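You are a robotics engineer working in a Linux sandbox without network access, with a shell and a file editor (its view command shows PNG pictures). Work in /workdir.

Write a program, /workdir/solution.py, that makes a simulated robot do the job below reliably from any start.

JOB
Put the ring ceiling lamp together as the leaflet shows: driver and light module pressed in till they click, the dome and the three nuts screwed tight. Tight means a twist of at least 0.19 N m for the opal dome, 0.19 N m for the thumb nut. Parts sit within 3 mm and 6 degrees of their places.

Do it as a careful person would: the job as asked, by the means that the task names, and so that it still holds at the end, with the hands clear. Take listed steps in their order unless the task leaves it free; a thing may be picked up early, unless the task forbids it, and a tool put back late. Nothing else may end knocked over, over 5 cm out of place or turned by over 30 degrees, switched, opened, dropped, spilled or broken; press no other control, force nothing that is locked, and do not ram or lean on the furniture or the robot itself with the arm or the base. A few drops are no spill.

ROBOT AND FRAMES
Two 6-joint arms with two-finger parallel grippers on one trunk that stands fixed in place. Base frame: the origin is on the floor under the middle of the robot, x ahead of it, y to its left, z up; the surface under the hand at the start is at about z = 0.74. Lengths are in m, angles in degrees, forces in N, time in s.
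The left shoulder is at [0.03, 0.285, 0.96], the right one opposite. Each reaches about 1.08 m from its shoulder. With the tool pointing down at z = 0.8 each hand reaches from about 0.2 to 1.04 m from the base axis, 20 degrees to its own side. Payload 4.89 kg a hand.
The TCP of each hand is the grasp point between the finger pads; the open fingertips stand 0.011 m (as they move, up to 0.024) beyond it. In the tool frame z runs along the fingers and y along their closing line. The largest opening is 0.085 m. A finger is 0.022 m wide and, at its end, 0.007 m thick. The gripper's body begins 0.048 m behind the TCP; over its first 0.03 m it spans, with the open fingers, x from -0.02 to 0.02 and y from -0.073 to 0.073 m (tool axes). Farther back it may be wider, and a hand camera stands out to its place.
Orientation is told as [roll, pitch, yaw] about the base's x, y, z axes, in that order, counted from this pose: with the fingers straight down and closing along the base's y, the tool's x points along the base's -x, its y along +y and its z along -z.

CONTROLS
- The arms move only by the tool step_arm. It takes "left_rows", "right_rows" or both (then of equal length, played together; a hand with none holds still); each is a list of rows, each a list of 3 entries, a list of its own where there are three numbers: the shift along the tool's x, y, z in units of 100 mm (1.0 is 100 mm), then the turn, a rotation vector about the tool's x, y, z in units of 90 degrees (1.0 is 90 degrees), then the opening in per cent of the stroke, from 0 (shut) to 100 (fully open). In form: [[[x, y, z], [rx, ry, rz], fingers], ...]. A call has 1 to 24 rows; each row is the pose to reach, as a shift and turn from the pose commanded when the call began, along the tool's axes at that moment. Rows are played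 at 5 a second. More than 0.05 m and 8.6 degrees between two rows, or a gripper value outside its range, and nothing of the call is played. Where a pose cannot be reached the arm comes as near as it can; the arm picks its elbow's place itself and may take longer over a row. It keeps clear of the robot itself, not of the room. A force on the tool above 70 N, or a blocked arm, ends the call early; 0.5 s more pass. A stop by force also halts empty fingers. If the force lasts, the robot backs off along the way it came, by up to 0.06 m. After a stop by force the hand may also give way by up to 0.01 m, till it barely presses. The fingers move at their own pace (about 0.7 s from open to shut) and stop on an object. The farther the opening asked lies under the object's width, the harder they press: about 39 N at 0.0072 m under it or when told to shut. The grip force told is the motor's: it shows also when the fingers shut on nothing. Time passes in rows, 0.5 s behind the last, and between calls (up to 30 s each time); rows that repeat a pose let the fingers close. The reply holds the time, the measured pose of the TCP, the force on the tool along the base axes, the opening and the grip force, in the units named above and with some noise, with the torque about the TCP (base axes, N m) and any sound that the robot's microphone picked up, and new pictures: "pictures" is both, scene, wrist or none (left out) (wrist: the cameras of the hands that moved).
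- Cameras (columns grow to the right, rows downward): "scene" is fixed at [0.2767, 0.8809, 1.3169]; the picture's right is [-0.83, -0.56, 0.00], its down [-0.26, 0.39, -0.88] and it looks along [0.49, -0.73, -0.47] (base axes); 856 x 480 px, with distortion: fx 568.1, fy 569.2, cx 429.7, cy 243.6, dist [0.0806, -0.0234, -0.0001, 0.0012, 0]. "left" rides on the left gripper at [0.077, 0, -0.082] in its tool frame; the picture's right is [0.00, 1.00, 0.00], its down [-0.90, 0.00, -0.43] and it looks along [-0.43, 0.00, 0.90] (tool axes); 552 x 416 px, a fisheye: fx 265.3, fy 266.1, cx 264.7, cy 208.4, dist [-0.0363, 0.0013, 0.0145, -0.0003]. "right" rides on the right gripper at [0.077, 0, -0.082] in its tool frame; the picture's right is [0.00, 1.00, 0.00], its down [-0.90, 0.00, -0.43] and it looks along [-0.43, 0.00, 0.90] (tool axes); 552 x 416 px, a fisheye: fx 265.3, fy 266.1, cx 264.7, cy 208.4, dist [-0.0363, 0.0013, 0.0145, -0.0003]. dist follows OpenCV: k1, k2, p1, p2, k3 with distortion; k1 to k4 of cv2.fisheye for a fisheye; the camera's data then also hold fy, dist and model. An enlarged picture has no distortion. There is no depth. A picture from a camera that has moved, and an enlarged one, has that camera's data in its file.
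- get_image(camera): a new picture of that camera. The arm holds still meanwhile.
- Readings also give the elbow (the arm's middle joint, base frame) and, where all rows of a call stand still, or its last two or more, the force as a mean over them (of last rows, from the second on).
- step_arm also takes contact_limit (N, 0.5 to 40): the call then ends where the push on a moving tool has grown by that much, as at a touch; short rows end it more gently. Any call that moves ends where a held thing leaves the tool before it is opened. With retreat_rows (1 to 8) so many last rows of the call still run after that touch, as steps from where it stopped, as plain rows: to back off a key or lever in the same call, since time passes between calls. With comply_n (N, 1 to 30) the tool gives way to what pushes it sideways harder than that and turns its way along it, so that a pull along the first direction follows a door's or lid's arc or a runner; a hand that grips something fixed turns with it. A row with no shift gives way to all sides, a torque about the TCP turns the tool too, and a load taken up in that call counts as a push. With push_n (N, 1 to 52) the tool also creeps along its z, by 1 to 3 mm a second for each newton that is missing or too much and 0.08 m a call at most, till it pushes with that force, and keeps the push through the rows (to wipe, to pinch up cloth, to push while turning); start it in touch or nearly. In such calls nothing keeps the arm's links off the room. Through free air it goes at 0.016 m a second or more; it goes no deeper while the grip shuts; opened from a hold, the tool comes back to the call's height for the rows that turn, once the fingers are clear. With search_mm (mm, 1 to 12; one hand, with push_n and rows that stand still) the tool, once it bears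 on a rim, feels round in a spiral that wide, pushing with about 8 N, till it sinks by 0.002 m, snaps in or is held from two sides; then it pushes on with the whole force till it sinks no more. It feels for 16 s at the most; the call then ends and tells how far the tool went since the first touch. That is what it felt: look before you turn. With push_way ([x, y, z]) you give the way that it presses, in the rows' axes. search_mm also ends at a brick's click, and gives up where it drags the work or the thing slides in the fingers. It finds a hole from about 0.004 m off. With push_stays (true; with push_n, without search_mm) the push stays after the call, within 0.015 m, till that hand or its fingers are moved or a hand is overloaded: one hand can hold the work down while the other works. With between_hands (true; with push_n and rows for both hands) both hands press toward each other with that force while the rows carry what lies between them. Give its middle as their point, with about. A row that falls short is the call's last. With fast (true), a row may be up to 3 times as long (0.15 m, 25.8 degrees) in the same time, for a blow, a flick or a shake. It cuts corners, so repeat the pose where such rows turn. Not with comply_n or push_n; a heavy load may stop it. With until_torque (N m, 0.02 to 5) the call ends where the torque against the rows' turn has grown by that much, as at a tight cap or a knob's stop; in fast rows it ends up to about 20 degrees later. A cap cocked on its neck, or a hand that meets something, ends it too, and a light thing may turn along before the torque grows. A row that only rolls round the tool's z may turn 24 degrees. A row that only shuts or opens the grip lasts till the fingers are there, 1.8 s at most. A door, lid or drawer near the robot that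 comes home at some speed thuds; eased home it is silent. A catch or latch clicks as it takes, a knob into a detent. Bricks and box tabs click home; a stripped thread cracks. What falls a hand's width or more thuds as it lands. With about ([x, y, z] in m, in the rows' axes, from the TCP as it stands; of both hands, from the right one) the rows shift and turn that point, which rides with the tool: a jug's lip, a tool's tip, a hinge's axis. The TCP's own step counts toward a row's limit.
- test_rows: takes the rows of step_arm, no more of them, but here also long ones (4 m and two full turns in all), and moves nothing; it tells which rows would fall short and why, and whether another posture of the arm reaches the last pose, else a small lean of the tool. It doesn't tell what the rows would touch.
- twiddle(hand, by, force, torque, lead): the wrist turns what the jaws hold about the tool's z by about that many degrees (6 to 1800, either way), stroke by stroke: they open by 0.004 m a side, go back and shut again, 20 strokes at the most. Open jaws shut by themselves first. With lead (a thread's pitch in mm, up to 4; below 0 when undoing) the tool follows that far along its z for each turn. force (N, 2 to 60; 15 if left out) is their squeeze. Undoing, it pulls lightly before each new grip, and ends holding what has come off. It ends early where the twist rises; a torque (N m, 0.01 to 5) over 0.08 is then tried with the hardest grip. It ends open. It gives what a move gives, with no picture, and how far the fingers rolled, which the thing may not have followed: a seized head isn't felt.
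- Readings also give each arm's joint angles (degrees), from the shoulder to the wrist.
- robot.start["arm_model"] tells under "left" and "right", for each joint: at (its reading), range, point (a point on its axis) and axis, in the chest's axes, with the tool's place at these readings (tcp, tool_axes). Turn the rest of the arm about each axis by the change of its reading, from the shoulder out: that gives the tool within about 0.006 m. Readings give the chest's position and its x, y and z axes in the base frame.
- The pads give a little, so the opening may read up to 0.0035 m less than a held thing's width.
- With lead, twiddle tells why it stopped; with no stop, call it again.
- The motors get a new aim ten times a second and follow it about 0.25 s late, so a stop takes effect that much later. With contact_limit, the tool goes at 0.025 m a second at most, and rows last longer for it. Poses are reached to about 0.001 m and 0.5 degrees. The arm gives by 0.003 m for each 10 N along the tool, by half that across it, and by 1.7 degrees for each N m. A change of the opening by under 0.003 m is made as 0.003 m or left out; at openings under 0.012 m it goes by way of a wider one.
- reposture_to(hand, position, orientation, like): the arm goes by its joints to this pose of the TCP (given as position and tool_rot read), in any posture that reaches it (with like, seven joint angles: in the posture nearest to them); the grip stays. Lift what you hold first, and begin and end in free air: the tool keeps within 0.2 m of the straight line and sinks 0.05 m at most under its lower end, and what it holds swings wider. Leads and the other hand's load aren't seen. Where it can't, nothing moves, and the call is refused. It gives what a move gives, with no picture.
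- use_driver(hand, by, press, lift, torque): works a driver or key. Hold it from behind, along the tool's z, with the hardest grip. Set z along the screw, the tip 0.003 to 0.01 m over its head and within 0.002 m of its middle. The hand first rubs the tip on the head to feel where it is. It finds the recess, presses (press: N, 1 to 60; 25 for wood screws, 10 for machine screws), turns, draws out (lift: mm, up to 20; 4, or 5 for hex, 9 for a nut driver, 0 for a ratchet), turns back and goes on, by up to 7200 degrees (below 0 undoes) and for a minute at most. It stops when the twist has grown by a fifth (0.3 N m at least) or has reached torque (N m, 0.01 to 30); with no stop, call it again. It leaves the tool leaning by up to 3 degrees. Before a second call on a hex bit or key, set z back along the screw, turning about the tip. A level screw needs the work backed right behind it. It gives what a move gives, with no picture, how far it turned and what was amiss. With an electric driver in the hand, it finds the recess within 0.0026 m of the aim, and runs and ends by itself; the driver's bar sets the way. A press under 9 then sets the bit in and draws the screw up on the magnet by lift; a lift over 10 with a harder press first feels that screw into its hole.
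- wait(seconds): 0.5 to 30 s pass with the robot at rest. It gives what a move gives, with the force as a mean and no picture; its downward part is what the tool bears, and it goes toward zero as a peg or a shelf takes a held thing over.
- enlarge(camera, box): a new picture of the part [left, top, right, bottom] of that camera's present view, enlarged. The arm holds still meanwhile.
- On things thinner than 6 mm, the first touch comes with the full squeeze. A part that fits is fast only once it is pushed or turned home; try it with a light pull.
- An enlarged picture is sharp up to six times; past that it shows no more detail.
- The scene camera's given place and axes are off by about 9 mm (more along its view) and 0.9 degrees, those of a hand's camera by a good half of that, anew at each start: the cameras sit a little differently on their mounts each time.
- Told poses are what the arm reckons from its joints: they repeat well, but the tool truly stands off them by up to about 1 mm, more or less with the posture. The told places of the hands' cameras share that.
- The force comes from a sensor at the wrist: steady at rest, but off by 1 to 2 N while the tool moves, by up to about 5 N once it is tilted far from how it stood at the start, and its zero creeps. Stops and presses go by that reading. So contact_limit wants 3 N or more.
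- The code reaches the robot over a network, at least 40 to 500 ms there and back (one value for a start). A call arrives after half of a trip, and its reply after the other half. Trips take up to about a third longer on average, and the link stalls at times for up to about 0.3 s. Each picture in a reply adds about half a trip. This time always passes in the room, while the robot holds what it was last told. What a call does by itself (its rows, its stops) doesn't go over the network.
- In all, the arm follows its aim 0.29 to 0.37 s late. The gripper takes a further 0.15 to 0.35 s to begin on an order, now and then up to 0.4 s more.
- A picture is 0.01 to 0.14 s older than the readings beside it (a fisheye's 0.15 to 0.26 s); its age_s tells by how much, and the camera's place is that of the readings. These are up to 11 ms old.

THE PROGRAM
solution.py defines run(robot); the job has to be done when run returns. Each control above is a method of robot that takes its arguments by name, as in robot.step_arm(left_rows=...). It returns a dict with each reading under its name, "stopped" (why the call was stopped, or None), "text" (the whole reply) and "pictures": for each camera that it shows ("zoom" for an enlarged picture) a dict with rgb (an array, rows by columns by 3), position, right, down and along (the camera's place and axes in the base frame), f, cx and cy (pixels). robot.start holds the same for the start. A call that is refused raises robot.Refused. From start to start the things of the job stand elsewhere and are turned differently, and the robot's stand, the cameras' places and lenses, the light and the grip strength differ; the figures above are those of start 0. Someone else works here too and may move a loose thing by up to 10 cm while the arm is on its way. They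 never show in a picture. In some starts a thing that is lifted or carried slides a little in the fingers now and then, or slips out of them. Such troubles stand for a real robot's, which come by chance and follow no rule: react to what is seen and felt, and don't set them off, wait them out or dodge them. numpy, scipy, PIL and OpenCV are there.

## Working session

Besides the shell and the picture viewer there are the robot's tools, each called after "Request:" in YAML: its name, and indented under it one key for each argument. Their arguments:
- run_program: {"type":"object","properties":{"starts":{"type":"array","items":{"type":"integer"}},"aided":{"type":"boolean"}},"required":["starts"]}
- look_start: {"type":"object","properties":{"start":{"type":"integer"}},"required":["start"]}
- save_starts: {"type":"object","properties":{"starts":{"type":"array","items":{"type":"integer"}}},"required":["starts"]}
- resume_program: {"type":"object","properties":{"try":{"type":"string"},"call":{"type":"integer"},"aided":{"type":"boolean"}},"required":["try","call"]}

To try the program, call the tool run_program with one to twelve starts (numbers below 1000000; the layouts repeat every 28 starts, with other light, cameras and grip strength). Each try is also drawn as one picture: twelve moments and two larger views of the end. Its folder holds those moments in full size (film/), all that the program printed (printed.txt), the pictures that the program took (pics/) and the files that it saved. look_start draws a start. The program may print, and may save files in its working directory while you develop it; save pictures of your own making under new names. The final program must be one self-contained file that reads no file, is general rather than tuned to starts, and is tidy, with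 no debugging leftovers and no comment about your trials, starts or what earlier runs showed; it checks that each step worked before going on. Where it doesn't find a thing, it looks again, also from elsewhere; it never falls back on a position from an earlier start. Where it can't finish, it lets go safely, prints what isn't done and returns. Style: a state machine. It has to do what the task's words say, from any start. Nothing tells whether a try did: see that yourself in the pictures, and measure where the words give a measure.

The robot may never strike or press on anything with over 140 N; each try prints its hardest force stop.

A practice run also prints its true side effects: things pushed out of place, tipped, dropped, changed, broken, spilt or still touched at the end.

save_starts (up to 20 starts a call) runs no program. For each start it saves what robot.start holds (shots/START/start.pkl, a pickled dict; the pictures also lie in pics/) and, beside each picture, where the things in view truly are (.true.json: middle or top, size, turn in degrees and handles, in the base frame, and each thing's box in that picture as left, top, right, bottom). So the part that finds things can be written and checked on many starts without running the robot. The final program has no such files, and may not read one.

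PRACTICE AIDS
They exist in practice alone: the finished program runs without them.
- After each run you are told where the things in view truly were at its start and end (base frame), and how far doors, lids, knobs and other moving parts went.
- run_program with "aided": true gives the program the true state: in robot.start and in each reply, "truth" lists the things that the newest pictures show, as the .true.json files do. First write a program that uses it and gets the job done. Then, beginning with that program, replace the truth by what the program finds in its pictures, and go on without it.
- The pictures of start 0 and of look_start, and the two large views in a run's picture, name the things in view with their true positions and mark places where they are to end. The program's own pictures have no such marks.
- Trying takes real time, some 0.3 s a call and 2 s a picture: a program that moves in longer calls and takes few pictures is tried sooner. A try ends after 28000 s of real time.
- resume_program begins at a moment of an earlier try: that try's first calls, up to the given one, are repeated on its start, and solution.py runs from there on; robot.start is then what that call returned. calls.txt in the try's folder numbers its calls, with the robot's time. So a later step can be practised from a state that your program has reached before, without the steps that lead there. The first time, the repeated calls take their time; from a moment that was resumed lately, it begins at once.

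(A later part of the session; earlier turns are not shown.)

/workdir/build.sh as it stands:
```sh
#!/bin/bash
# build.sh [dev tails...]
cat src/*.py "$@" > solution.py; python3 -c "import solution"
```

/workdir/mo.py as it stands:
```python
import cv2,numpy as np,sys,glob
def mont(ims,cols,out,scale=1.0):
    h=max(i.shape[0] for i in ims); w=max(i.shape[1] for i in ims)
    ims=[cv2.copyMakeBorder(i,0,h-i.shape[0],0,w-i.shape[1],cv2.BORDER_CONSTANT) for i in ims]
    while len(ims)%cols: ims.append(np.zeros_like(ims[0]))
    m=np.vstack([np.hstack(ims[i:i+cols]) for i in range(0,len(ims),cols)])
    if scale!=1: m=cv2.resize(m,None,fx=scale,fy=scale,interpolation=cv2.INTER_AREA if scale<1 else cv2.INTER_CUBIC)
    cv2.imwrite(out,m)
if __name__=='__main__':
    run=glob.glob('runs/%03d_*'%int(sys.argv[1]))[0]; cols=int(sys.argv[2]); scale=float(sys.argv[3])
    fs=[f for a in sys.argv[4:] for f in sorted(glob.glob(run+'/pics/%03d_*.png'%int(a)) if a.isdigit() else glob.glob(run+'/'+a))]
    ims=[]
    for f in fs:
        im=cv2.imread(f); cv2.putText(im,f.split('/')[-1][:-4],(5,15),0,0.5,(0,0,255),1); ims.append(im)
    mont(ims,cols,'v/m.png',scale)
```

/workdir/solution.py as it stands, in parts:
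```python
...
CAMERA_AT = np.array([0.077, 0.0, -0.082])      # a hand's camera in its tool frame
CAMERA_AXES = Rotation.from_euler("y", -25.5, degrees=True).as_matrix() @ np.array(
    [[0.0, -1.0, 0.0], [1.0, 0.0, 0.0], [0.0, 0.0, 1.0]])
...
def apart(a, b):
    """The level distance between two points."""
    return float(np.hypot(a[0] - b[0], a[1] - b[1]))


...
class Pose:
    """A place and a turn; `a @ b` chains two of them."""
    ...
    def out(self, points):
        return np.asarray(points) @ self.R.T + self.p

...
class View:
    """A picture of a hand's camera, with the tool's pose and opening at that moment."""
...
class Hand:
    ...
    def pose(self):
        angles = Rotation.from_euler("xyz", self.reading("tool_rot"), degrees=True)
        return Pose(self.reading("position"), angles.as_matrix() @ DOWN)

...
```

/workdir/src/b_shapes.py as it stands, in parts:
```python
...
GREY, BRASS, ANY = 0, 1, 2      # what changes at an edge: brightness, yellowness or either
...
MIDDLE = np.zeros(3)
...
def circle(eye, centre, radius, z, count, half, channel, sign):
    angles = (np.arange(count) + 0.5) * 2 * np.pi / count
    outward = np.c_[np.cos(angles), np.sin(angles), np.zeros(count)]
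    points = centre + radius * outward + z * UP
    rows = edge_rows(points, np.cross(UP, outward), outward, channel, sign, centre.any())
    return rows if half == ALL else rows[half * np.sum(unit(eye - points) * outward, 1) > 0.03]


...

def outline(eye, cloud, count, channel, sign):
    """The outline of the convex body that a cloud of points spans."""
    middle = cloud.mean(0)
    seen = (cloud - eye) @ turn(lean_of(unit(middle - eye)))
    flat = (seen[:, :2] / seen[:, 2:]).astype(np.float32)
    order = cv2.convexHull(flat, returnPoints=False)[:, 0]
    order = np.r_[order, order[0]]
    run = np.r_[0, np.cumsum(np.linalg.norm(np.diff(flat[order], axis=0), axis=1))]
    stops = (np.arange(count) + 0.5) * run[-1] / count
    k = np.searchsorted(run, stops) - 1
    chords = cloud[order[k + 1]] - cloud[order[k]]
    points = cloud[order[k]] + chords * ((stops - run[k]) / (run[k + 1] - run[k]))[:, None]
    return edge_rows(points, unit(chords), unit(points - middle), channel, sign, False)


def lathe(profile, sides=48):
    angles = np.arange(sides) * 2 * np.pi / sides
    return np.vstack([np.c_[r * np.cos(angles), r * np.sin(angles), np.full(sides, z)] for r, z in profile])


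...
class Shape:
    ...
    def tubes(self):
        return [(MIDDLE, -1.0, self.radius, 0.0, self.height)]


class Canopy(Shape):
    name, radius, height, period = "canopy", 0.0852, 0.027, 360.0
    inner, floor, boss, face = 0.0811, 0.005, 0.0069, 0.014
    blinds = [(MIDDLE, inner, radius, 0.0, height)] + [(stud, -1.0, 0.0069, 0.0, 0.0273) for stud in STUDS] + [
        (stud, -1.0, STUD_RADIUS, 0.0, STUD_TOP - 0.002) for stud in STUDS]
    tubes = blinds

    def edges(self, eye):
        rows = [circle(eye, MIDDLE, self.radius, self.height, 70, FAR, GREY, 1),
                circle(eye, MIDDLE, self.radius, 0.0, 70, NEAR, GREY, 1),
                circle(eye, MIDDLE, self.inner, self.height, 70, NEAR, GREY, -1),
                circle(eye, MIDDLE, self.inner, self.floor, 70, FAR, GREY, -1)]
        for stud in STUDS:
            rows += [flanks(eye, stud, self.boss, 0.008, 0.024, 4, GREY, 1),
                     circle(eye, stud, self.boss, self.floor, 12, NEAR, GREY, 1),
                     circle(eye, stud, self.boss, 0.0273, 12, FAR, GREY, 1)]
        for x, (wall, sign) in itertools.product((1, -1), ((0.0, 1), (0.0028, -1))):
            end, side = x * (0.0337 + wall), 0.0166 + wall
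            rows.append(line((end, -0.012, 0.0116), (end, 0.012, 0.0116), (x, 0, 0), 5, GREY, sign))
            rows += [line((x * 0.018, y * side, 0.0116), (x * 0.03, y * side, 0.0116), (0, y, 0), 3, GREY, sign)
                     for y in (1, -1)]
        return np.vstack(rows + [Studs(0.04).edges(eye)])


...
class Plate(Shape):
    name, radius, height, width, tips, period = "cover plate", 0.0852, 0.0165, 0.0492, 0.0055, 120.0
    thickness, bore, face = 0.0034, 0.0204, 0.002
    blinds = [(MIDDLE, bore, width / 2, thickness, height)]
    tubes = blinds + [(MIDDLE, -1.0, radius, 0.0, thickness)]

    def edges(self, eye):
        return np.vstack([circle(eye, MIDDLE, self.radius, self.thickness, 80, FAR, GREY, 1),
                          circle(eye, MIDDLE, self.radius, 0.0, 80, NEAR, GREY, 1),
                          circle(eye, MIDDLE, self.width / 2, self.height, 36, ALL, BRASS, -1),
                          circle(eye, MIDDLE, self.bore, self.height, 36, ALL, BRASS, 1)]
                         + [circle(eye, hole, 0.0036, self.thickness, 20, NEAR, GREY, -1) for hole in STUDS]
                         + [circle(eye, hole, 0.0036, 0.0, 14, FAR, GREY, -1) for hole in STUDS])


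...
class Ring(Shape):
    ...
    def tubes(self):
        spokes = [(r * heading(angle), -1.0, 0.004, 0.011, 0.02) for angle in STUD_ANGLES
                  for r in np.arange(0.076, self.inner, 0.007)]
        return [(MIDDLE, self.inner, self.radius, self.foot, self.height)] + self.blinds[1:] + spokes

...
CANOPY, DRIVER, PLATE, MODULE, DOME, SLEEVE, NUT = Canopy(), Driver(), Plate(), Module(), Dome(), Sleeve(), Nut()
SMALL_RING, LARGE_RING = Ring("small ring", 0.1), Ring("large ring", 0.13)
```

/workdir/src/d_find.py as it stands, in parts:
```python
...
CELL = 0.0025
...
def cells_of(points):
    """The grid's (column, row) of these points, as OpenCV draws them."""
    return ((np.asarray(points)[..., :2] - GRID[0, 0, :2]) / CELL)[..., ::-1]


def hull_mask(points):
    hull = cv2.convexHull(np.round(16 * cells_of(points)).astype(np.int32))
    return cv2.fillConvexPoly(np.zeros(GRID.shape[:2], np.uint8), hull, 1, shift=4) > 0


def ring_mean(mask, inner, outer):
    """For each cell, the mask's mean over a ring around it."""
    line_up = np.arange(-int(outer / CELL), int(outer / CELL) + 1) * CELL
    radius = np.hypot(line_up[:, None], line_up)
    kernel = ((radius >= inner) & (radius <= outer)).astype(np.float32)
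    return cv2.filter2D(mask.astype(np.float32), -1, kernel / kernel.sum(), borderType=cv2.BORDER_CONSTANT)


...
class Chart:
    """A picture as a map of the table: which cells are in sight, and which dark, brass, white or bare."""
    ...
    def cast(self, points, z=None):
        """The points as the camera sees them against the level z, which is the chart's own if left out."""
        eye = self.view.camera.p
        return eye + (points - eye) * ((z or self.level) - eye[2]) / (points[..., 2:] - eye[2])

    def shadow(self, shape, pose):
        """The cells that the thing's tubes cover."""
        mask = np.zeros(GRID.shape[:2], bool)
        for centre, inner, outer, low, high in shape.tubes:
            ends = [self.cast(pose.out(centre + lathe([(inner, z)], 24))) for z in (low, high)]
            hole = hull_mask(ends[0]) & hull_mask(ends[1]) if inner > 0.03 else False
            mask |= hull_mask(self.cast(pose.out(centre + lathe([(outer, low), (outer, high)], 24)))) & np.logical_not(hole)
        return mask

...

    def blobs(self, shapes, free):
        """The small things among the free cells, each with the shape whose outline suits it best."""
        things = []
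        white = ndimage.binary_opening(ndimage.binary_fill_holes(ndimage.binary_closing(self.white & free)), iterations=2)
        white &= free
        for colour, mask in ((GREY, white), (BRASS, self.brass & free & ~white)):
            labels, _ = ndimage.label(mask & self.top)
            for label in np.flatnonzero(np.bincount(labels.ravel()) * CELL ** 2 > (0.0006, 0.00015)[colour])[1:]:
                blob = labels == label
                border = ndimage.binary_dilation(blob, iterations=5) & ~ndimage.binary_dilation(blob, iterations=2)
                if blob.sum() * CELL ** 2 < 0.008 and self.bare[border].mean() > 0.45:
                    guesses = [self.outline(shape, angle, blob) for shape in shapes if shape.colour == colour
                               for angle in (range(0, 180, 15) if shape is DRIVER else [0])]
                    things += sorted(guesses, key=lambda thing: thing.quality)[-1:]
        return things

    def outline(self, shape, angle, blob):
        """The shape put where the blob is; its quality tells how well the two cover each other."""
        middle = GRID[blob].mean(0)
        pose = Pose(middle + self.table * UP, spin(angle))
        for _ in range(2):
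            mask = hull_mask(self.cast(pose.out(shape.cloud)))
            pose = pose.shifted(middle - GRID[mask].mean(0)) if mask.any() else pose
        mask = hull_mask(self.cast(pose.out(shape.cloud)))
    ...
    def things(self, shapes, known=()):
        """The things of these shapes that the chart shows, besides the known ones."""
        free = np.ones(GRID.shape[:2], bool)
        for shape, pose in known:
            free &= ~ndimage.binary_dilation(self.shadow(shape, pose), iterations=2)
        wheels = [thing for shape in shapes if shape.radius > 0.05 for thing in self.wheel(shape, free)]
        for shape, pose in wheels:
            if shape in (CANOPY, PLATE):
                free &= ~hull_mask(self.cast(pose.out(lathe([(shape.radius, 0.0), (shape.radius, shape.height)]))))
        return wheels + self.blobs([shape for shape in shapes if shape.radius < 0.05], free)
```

Request:
run_program:
  starts: [0,2,4,5,7,11]
  aided: true

```text
start 0: the program ran to its end; ended at 36 s after 29 calls; force stops 0; side effects: none; picture: runs/015_start0/film.png
truly, at the start (base frame, m): lamp canopy middle [0.858, 0.103, 0.796], turned -90.0 degrees; cover plate middle [1.029, 0.33, 0.748], turned -92.0 degrees; small light ring middle [0.761, 0.463, 0.754], turned -18.0 degrees; large light ring middle [0.888, -0.315, 0.754], turned -59.0 degrees; spacer sleeve middle [0.875, 0.309, 0.753], turned -87.0 degrees; spacer sleeve middle [0.702, 0.079, 0.753], turned 159.0 degrees; spacer sleeve middle [0.628, 0.109, 0.753], turned -168.0 degrees; lamp driver middle [0.625, 0.191, 0.75], turned -15.0 degrees; light module middle [0.826, -0.041, 0.752], turned 120.0 degrees; opal dome middle [1.035, -0.047, 0.76], turned -82.0 degrees; thumb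 nut middle [0.626, -0.026, 0.749], turned -127.0 degrees; thumb nut middle [0.816, -0.105, 0.749], turned 85.0 degrees; thumb nut middle [0.67, 0.035, 0.749], turned 85.0 degrees
truly, at the end (base frame, m): lamp canopy middle [0.858, 0.103, 0.796], turned -90.0 degrees; cover plate middle [1.029, 0.33, 0.748], turned -92.0 degrees; small light ring middle [0.761, 0.463, 0.754], turned -18.0 degrees; large light ring middle [0.888, -0.315, 0.754], turned -59.0 degrees; spacer sleeve middle [0.875, 0.309, 0.753], turned -87.0 degrees; spacer sleeve middle [0.702, 0.079, 0.753], turned 159.0 degrees; spacer sleeve middle [0.628, 0.109, 0.753], turned -168.0 degrees; lamp driver middle [0.625, 0.191, 0.75], turned -15.0 degrees; light module middle [0.826, -0.041, 0.752], turned 120.0 degrees; opal dome middle [1.035, -0.047, 0.76], turned -82.0 degrees; thumb nut middle [0.626, -0.026, 0.749], turned -127.0 degrees; thumb nut middle [0.816, -0.105, 0.749], turned 85.0 degrees; thumb nut middle [0.67, 0.035, 0.749], turned 85.0 degrees
True True 0.52 True True 0.676 True True 0.736 True True 0.696 1 0.763 1 0.639 1 0.789 1 0.639

start 2: the program ran to its end; ended at 37 s after 29 calls; force stops 0; side effects: none; picture: runs/015_start2/film.png
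truly, at the start (base frame, m): lamp canopy middle [0.87, 0.104, 0.796], turned -89.0 degrees; cover plate middle [0.878, 0.306, 0.748], turned -94.0 degrees; small light ring middle [0.738, 0.551, 0.754], turned -17.0 degrees; large light ring middle [0.911, -0.251, 0.754], turned -94.0 degrees; spacer sleeve middle [0.751, 0.194, 0.753], turned 173.0 degrees; spacer sleeve middle [0.706, 0.312, 0.753], turned 22.0 degrees; spacer sleeve middle [0.645, 0.099, 0.753], turned 19.0 degrees; lamp driver middle [0.726, -0.071, 0.75], turned -172.0 degrees; light module middle [0.716, 0.032, 0.752], turned -158.0 degrees; opal dome middle [0.997, -0.038, 0.76], turned -156.0 degrees; thumb nut middle [0.826, -0.019, 0.749], turned -113.0 degrees; thumb nut middle [0.652, -0.121, 0.749], turned 24.0 degrees; thumb nut middle [0.743, 0.108, 0.749], turned 138.0 degrees
truly, at the end (base frame, m): lamp canopy middle [0.87, 0.104, 0.796], turned -89.0 degrees; cover plate middle [0.878, 0.306, 0.748], turned -94.0 degrees; small light ring middle [0.738, 0.551, 0.754], turned -17.0 degrees; large light ring middle [0.911, -0.251, 0.754], turned -94.0 degrees; spacer sleeve middle [0.751, 0.194, 0.753], turned 173.0 degrees; spacer sleeve middle [0.706, 0.312, 0.753], turned 22.0 degrees; spacer sleeve middle [0.645, 0.099, 0.753], turned 19.0 degrees; lamp driver middle [0.726, -0.071, 0.75], turned -172.0 degrees; light module middle [0.716, 0.032, 0.752], turned -158.0 degrees; opal dome middle [0.997, -0.038, 0.76], turned -156.0 degrees; thumb nut middle [0.826, -0.019, 0.749], turned -113.0 degrees; thumb nut middle [0.652, -0.121, 0.749], turned 24.0 degrees; thumb nut middle [0.743, 0.108, 0.749], turned 138.0 degrees
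True True 0.52 True True 0.676 True True 0.736 True True 0.696 1 0.679 1 0.797 1 0.718 1 0.668

start 4: the program ran to its end; ended at 44 s after 33 calls; force stops 0; side effects: none; picture: runs/015_start4/film.png
truly, at the start (base frame, m): lamp canopy middle [0.804, 0.052, 0.796], turned -96.0 degrees; cover plate middle [0.95, 0.253, 0.748], turned -86.0 degrees; small light ring middle [0.671, 0.432, 0.754], turned -64.0 degrees; large light ring middle [0.707, -0.365, 0.754], turned -53.0 degrees; spacer sleeve middle [0.673, 0.142, 0.753], turned 113.0 degrees; spacer sleeve middle [0.833, 0.29, 0.753], turned 76.0 degrees; spacer sleeve middle [0.881, 0.451, 0.753], turned 20.0 degrees; lamp driver middle [0.788, 0.231, 0.75], turned 30.0 degrees; light module middle [0.612, -0.021, 0.752], turned 164.0 degrees; opal dome middle [0.857, -0.109, 0.76], turned 7.0 degrees; thumb nut middle [0.588, 0.043, 0.749], turned -56.0 degrees; thumb nut middle [0.683, -0.086, 0.749], turned 94.0 degrees; thumb nut middle [0.977, 0.093, 0.749], turned -19.0 degrees
truly, at the end (base frame, m): lamp canopy middle [0.804, 0.052, 0.796], turned -96.0 degrees; cover plate middle [0.95, 0.253, 0.748], turned -86.0 degrees; small light ring middle [0.671, 0.432, 0.754], turned -64.0 degrees; large light ring middle [0.707, -0.365, 0.754], turned -53.0 degrees; spacer sleeve middle [0.673, 0.142, 0.753], turned 113.0 degrees; spacer sleeve middle [0.833, 0.29, 0.753], turned 76.0 degrees; spacer sleeve middle [0.881, 0.451, 0.753], turned 20.0 degrees; lamp driver middle [0.788, 0.231, 0.75], turned 30.0 degrees; light module middle [0.612, -0.021, 0.752], turned 164.0 degrees; opal dome middle [0.857, -0.109, 0.76], turned 7.0 degrees; thumb nut middle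 [0.588, 0.043, 0.749], turned -56.0 degrees; thumb nut middle [0.683, -0.086, 0.749], turned 94.0 degrees; thumb nut middle [0.977, 0.093, 0.749], turned -19.0 degrees; leaflet middle [1.151, -0.118, 0.873], turned -87.0 degrees
True True 0.52 True True 0.676 True True 0.736 True True 0.696 1 0.625 1 0.784 1 0.57 1 0.719 1 0.801

start 5: the program ran to its end; ended at 36 s after 29 calls; force stops 0; side effects: none; picture: runs/015_start5/film.png
truly, at the start (base frame, m): lamp canopy middle [0.784, 0.029, 0.796], turned -93.0 degrees; cover plate middle [0.934, 0.255, 0.748], turned -97.0 degrees; small light ring middle [0.843, 0.395, 0.754], turned -103.0 degrees; large light ring middle [0.832, -0.356, 0.754], turned 35.0 degrees; spacer sleeve middle [0.643, -0.085, 0.753], turned 85.0 degrees; spacer sleeve middle [0.584, -0.021, 0.753], turned 116.0 degrees; spacer sleeve middle [0.835, -0.089, 0.753], turned -65.0 degrees; lamp driver middle [0.737, 0.159, 0.75], turned -5.0 degrees; light module middle [0.577, -0.079, 0.752], turned -25.0 degrees; opal dome middle [0.951, 0.057, 0.76], turned 43.0 degrees; thumb nut middle [0.799, -0.135, 0.749], turned 77.0 degrees; thumb nut middle [0.954, -0.136, 0.749], turned 23.0 degrees; thumb nut middle [0.904, -0.082, 0.749], turned 165.0 degrees
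truly, at the end (base frame, m): lamp canopy middle [0.784, 0.029, 0.796], turned -93.0 degrees; cover plate middle [0.934, 0.255, 0.748], turned -97.0 degrees; small light ring middle [0.843, 0.395, 0.754], turned -103.0 degrees; large light ring middle [0.832, -0.356, 0.754], turned 35.0 degrees; spacer sleeve middle [0.643, -0.085, 0.753], turned 85.0 degrees; spacer sleeve middle [0.584, -0.021, 0.753], turned 116.0 degrees; spacer sleeve middle [0.835, -0.089, 0.753], turned -65.0 degrees; lamp driver middle [0.737, 0.159, 0.75], turned -5.0 degrees; light module middle [0.577, -0.079, 0.752], turned -25.0 degrees; opal dome middle [0.951, 0.057, 0.76], turned 43.0 degrees; thumb nut middle [0.799, -0.135, 0.749], turned 77.0 degrees; thumb nut middle [0.954, -0.136, 0.749], turned 23.0 degrees; thumb nut middle [0.904, -0.082, 0.749], turned 165.0 degrees; leaflet middle [1.16, -0.006, 0.873], turned -91.0 degrees
True True 0.52 True True 0.676 True True 0.736 True True 0.696 1 0.637 1 0.789 1 0.793 1 0.773

start 7: the program ran to its end; ended at 38 s after 29 calls; force stops 0; side effects: none; picture: runs/015_start7/film.png
truly, at the start (base frame, m): lamp canopy middle [0.766, 0.113, 0.796], turned -87.0 degrees; cover plate middle [0.892, 0.475, 0.748], turned 23.0 degrees; small light ring middle [0.656, 0.388, 0.754], turned -95.0 degrees; large light ring middle [0.734, -0.302, 0.754], turned 98.0 degrees; spacer sleeve middle [0.581, 0.209, 0.753], turned 44.0 degrees; spacer sleeve middle [0.573, 0.16, 0.753], turned 17.0 degrees; spacer sleeve middle [0.825, -0.014, 0.753], turned -69.0 degrees; lamp driver middle [0.657, -0.068, 0.75], turned 82.0 degrees; light module middle [0.896, -0.047, 0.752], turned -88.0 degrees; opal dome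 middle [0.941, 0.031, 0.76], turned -114.0 degrees; thumb nut middle [0.952, -0.049, 0.749], turned 139.0 degrees; thumb nut middle [0.931, -0.153, 0.749], turned 93.0 degrees; thumb nut middle [0.536, 0.064, 0.749], turned 167.0 degrees
truly, at the end (base frame, m): lamp canopy middle [0.766, 0.113, 0.796], turned -87.0 degrees; cover plate middle [0.892, 0.475, 0.748], turned 23.0 degrees; small light ring middle [0.656, 0.388, 0.754], turned -95.0 degrees; large light ring middle [0.734, -0.302, 0.754], turned 98.0 degrees; spacer sleeve middle [0.581, 0.209, 0.753], turned 44.0 degrees; spacer sleeve middle [0.573, 0.16, 0.753], turned 17.0 degrees; spacer sleeve middle [0.825, -0.014, 0.753], turned -69.0 degrees; lamp driver middle [0.657, -0.068, 0.75], turned 82.0 degrees; light module middle [0.896, -0.047, 0.752], turned -88.0 degrees; opal dome middle [0.941, 0.031, 0.76], turned -114.0 degrees; thumb nut middle [0.952, -0.049, 0.749], turned 139.0 degrees; thumb nut middle [0.931, -0.153, 0.749], turned 93.0 degrees; thumb nut middle [0.536, 0.064, 0.749], turned 167.0 degrees
True True 0.52 True True 0.676 True True 0.736 True True 0.696 1 0.785 1 0.79 1 0.798 1 0.518

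start 11: the program ran to its end; ended at 43 s after 29 calls; force stops 0; side effects: none; picture: runs/015_start11/film.png
truly, at the start (base frame, m): lamp canopy middle [0.729, 0.057, 0.796], turned -95.0 degrees; cover plate middle [0.9, 0.249, 0.748], turned -90.0 degrees; small light ring middle [0.712, 0.516, 0.754], turned 117.0 degrees; large light ring middle [0.656, -0.335, 0.754], turned -158.0 degrees; spacer sleeve middle [0.579, 0.322, 0.753], turned -176.0 degrees; spacer sleeve middle [0.837, -0.061, 0.753], turned 110.0 degrees; spacer sleeve middle [0.611, 0.17, 0.753], turned 172.0 degrees; lamp driver middle [0.928, 0.053, 0.75], turned -100.0 degrees; light module middle [0.552, -0.025, 0.752], turned 81.0 degrees; opal dome middle [0.922, -0.063, 0.76], turned 86.0 degrees; thumb nut middle [0.946, -0.152, 0.749], turned -161.0 degrees; thumb nut middle [0.862, 0.084, 0.749], turned -55.0 degrees; thumb nut middle [0.533, -0.086, 0.749], turned 131.0 degrees
truly, at the end (base frame, m): lamp canopy middle [0.729, 0.057, 0.796], turned -95.0 degrees; cover plate middle [0.9, 0.249, 0.748], turned -90.0 degrees; small light ring middle [0.712, 0.516, 0.754], turned 117.0 degrees; large light ring middle [0.656, -0.335, 0.754], turned -158.0 degrees; spacer sleeve middle [0.579, 0.322, 0.753], turned -176.0 degrees; spacer sleeve middle [0.837, -0.061, 0.753], turned 110.0 degrees; spacer sleeve middle [0.611, 0.17, 0.753], turned 172.0 degrees; lamp driver middle [0.928, 0.053, 0.75], turned -100.0 degrees; light module middle [0.552, -0.025, 0.752], turned 81.0 degrees; opal dome middle [0.922, -0.063, 0.76], turned 86.0 degrees; thumb nut middle [0.946, -0.152, 0.749], turned -161.0 degrees; thumb nut middle [0.862, 0.084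, 0.749], turned -55.0 degrees; thumb nut middle [0.533, -0.086, 0.749], turned 131.0 degrees
True True 0.52 True True 0.676 True True 0.736 True True 0.696 1 0.584 1 0.779 1 0.784 1 0.612
```

```bash
cd /workdir; ls runs
```

```text
001_start0
003_start3
004_start3
005_start2
006_start3
007_start3
008_start3
009_start3
010_start3
011_start3
012_start3
013_start3
014_start3
015_start0
015_start11
015_start2
015_start4
015_start5
015_start7
```

```bash
cd /workdir && python3 - <<'EOF'
s=open('src/d_find.py').read()
a=s.index('    def blobs('); b=s.index('    def outline(')
s=s[:a]+'''    def blobs(self, shapes, free):
        """The small things among the free cells, each with the shape whose outline suits it best."""
        free = free & self.top
        spotted = self.brass & (ring_mean(self.white, 0.0, 0.02) > 0.3)
        white = ndimage.binary_fill_holes(ndimage.binary_closing((self.white | spotted) & free, iterations=2))
        white = ndimage.binary_opening(white, iterations=3) & free
        sheet = ring_mean(~self.bare, 0.0, 0.042) > 0.9
        white &= ring_mean(sheet, 0.0, 0.05) < 1e-4
        things = []
        for colour, mask in ((GREY, white), (BRASS, self.brass & free & ~white)):
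            labels, count = ndimage.label(mask)
            for label in range(1, count + 1):
                blob = labels == label
                if not (0.0006, 0.00015)[colour] < blob.sum() * CELL ** 2 < 0.008:
                    continue
                border = ndimage.binary_dilation(blob, iterations=5) & ~ndimage.binary_dilation(blob, iterations=2)
                if self.bare[border].mean() > 0.5:
                    guesses = [self.outline(shape, angle, blob) for shape in shapes if shape.colour == colour
                               for angle in (range(0, 180, 15) if shape is DRIVER else [0])]
                    things += sorted(guesses, key=lambda thing: thing.quality)[-1:]
        return things

'''+s[b:]
s=s.replace('''            if shape in (CANOPY, PLATE):
                free &= ~hull_mask(self.cast(pose.out(lathe([(shape.radius, 0.0), (shape.radius, shape.height)]))))
''','''            free &= ~ndimage.binary_dilation(self.shadow(shape, pose, 1), iterations=3)
''').replace('def shadow(self, shape, pose):','def shadow(self, shape, pose, count=None):').replace('in shape.tubes:\n            ends','in shape.tubes[:count]:\n            ends')
open('src/d_find.py','w').write(s)
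s=open('src/b_shapes.py').read()
s=s.replace('''    tubes = blinds

''','''    tubes = [(MIDDLE, -1.0, radius, 0.0, 0.012)] + blinds

''').replace("tubes = blinds + [(MIDDLE, -1.0, radius, 0.0, thickness)]","tubes = [(MIDDLE, -1.0, radius, 0.0, thickness)] + blinds")
open('src/b_shapes.py','w').write(s)
EOF
./build.sh && cat > off.py <<'EOF'
from solution import *
import pickle,json,time,sys,collections,glob
from mo import mont
NAMES={'canopy':'lamp canopy','driver':'lamp driver','cover plate':'cover plate','light module':'light module','dome':'opal dome','small ring':'small light ring','large ring':'large light ring','sleeve':'spacer sleeve','nut':'thumb nut'}
ALLS=[CANOPY,DRIVER,PLATE,MODULE,DOME,SLEEVE,NUT,SMALL_RING,LARGE_RING]
def load(d):
    axes=d['tool'][1]@CAMERA_AXES
    pic=dict(rgb=d['rgb'],right=axes[:,0],down=axes[:,1],along=axes[:,2],f=d['focal'][0],fy=d['focal'][1],cx=d['centre'][0],cy=d['centre'][1])
    if d['fisheye'] is not None: pic.update(model='fisheye',dist=d['fisheye'])
    v=View(pic,d['tool'][0],d['opening'],Pose(CAMERA_AT,CAMERA_AXES)); v.camera=Pose(*d['camera']); return v
def paint(ch):
    im=np.zeros(ch.seen.shape+(3,),np.uint8); im[ch.bare]=(120,150,160); im[ch.dark]=(60,30,30); im[ch.white]=255; im[ch.brass]=(0,180,255); return im
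EOF
cat > t.py <<'EOF'
from off import *
ims=[]; E=collections.defaultdict(list); bad=[]
for s in (0,2,4,5,7,11):
  T,V=pickle.load(open('runs/015_start%d/views.pkl'%s,'rb')); best={}
  for n,(tag,d) in enumerate(V):
    if tag!='survey': continue
    v=load(d); ch=Chart(v,.74); fs=ch.things(ALLS); im=paint(ch)
    for f in fs:
        dd,k=min((apart(t['centre'],f.pose.p),k) for k,t in enumerate(T)); t=T[k]
        ok=dd<.03 and t['name']==NAMES[f.shape.name]
        if dd<.03:
            if k not in best or f.quality>best[k].quality: best[k]=f
        else: bad.append('%d/%d none>%s q%.2f'%(s,n,f.shape.name.split()[-1],f.quality))
        cv2.circle(im,tuple(cells_of(f.pose.p).astype(int)),int(f.shape.radius/CELL)+2,(0,255,0) if ok else (0,0,255),1)
    if s in map(int,sys.argv[1:]): ims.append(im[30:400,60:640])
  for k,t in enumerate(T):
    if k not in best: bad.append('%d MISS %s'%(s,t['name']))
    elif NAMES[best[k].shape.name]!=t['name']: bad.append('%d %s>%s q%.2f'%(s,t['name'],best[k].shape.name,best[k].quality))
    else: E[t['name']].append((apart(t['centre'],best[k].pose.p)*1000,best[k].quality))
print({k:(len(e),round(max(e)[0]),round(min(q for _,q in e),2)) for k,e in E.items()}); print('; '.join(bad))
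mont(ims,4,'v/m.png',.75)
EOF
python3 t.py 0 2 7 11
```

```text
{'lamp canopy': (6, 8, np.float64(1.42)), 'cover plate': (6, 9, np.float64(1.39)), 'small light ring': (6, 10, np.float64(1.4)), 'large light ring': (6, 14, np.float64(1.26)), 'spacer sleeve': (18, 10, np.float64(0.15)), 'lamp driver': (6, 10, np.float64(0.26)), 'light module': (6, 9, np.float64(0.23)), 'thumb nut': (11, 9, np.float64(0.21))}
0/2 none>driver q-0.11; 0/2 none>driver q-0.35; 0/2 none>dome q0.17; 0/3 none>driver q-0.03; 0 opal dome>driver q0.15; 0 thumb nut>sleeve q0.47; 0 thumb nut>sleeve q0.35; 0 thumb nut>sleeve q0.50; 2/1 none>dome q0.21; 2/2 none>dome q0.20; 2/2 none>nut q-0.41; 2 opal dome>driver q0.22; 2 thumb nut>sleeve q0.46; 2 thumb nut>sleeve q0.43; 4/1 none>driver q-0.52; 4/2 none>driver q0.25; 4/3 none>dome q0.13; 4/3 none>nut q-0.51; 4 opal dome>driver q0.25; 4 thumb nut>sleeve q0.46; 5/2 none>dome q0.25; 5/3 none>driver q-0.19; 5 opal dome>driver q0.26; 7/1 none>dome q0.22; 7/2 none>driver q0.18; 7/3 none>driver q-0.39; 7 opal dome>driver q0.26; 11/0 none>driver q0.01; 11/1 none>driver q0.22; 11/2 none>driver q0.09; 11 opal dome>driver q0.22; 11 thumb nut>sleeve q0.48
```

View /workdir/v/m.png

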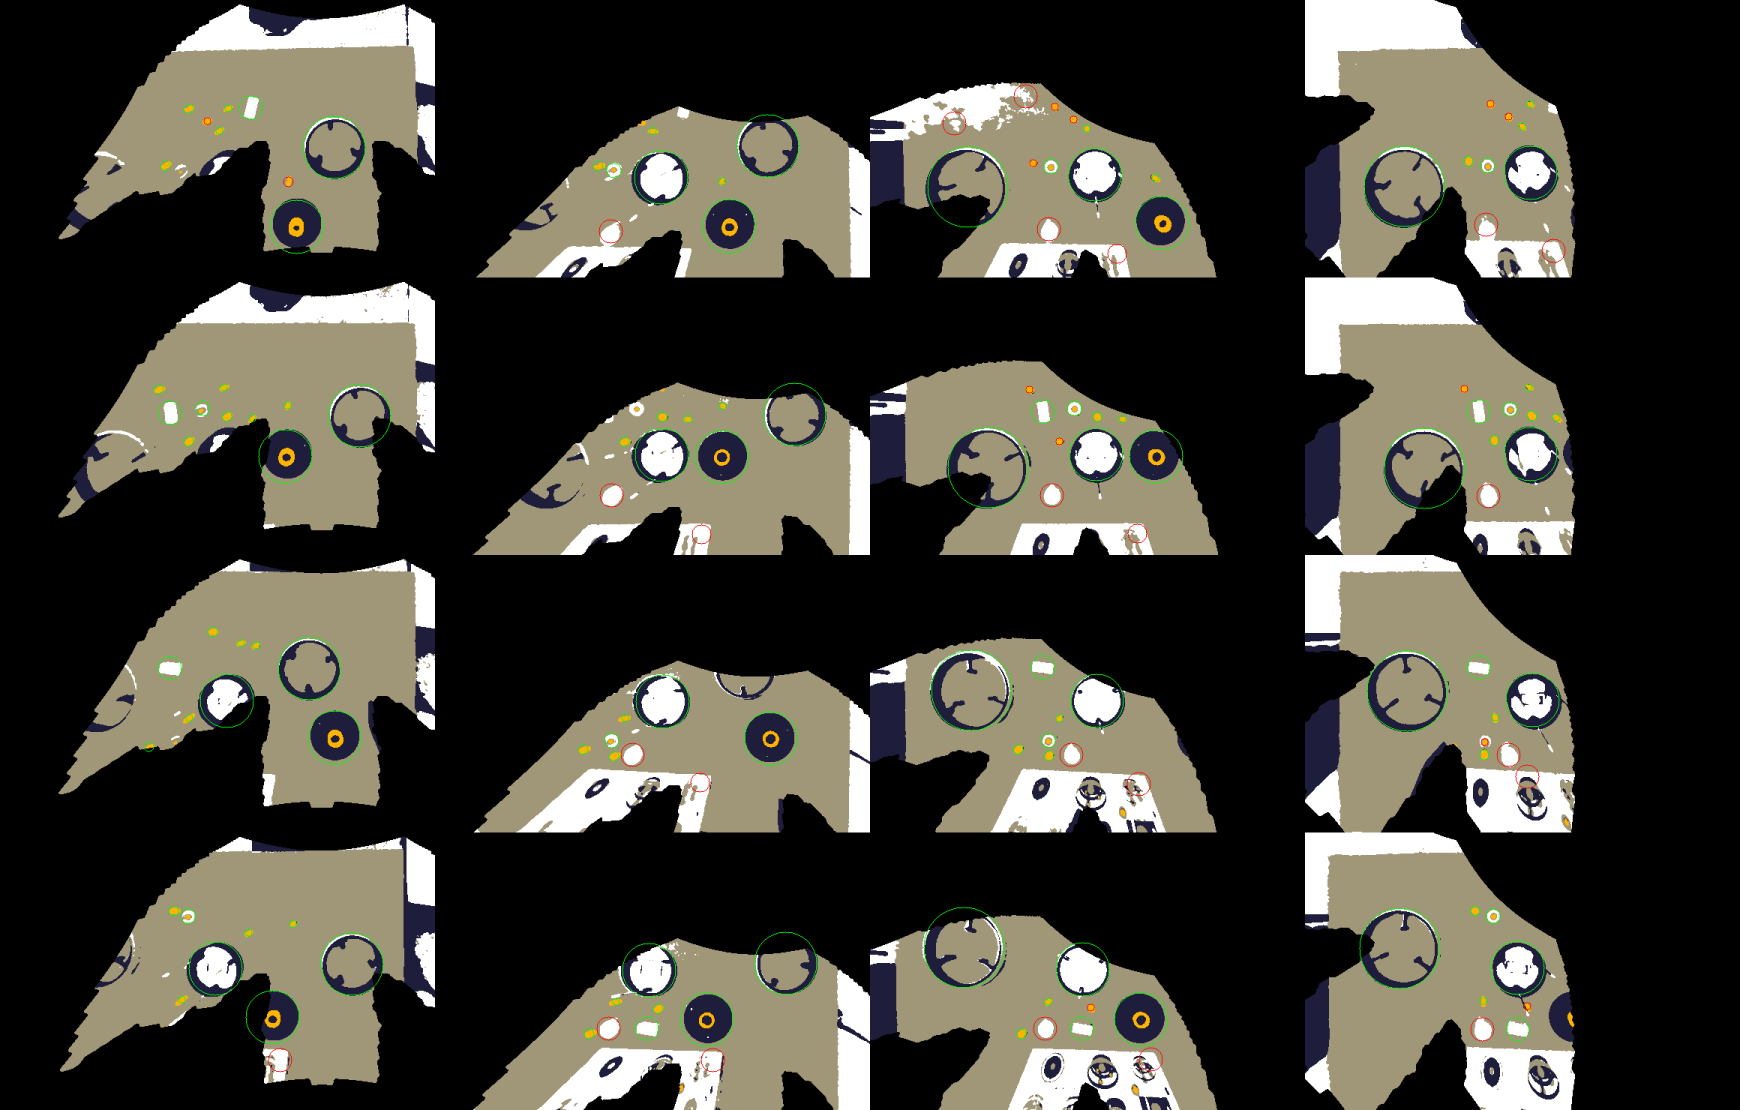

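```bash
cd /workdir && ls && wc -l src/*.py dev/*.py *.py && cat build.sh
```

```text
G0.pkl
G0_cam.pkl
ba0.py
ba1.py
build.sh
dev
e1.py
e2.py
e3.py
edge0.py
kin.py
lay.py
lib0.py
mo.py
mont.py
off.py
pics
runs
shots
solution.py
src
start0
t.py
t2.py
v
vis0.py
    97 src/a_head.py
   235 src/b_shapes.py
   252 src/c_view.py
   145 src/d_find.py
   134 src/e_hand.py
    30 dev/common.py
    89 dev/e4.py
    12 dev/e5.py
    89 dev/e6.py
    84 dev/e6b.py
    13 dev/e7.py
    15 dev/e8.py
   117 ba0.py
    49 ba1.py
    23 e1.py
    51 e2.py
    41 e3.py
    18 edge0.py
    50 kin.py
    11 lay.py
    29 lib0.py
    15 mo.py
    15 mont.py
    12 off.py
   863 solution.py
    21 t.py
    10 t2.py
    37 vis0.py
  2557 total
#!/bin/bash
# build.sh [dev tails...]
cat src/*.py "$@" > solution.py; python3 -c "import solution"
```

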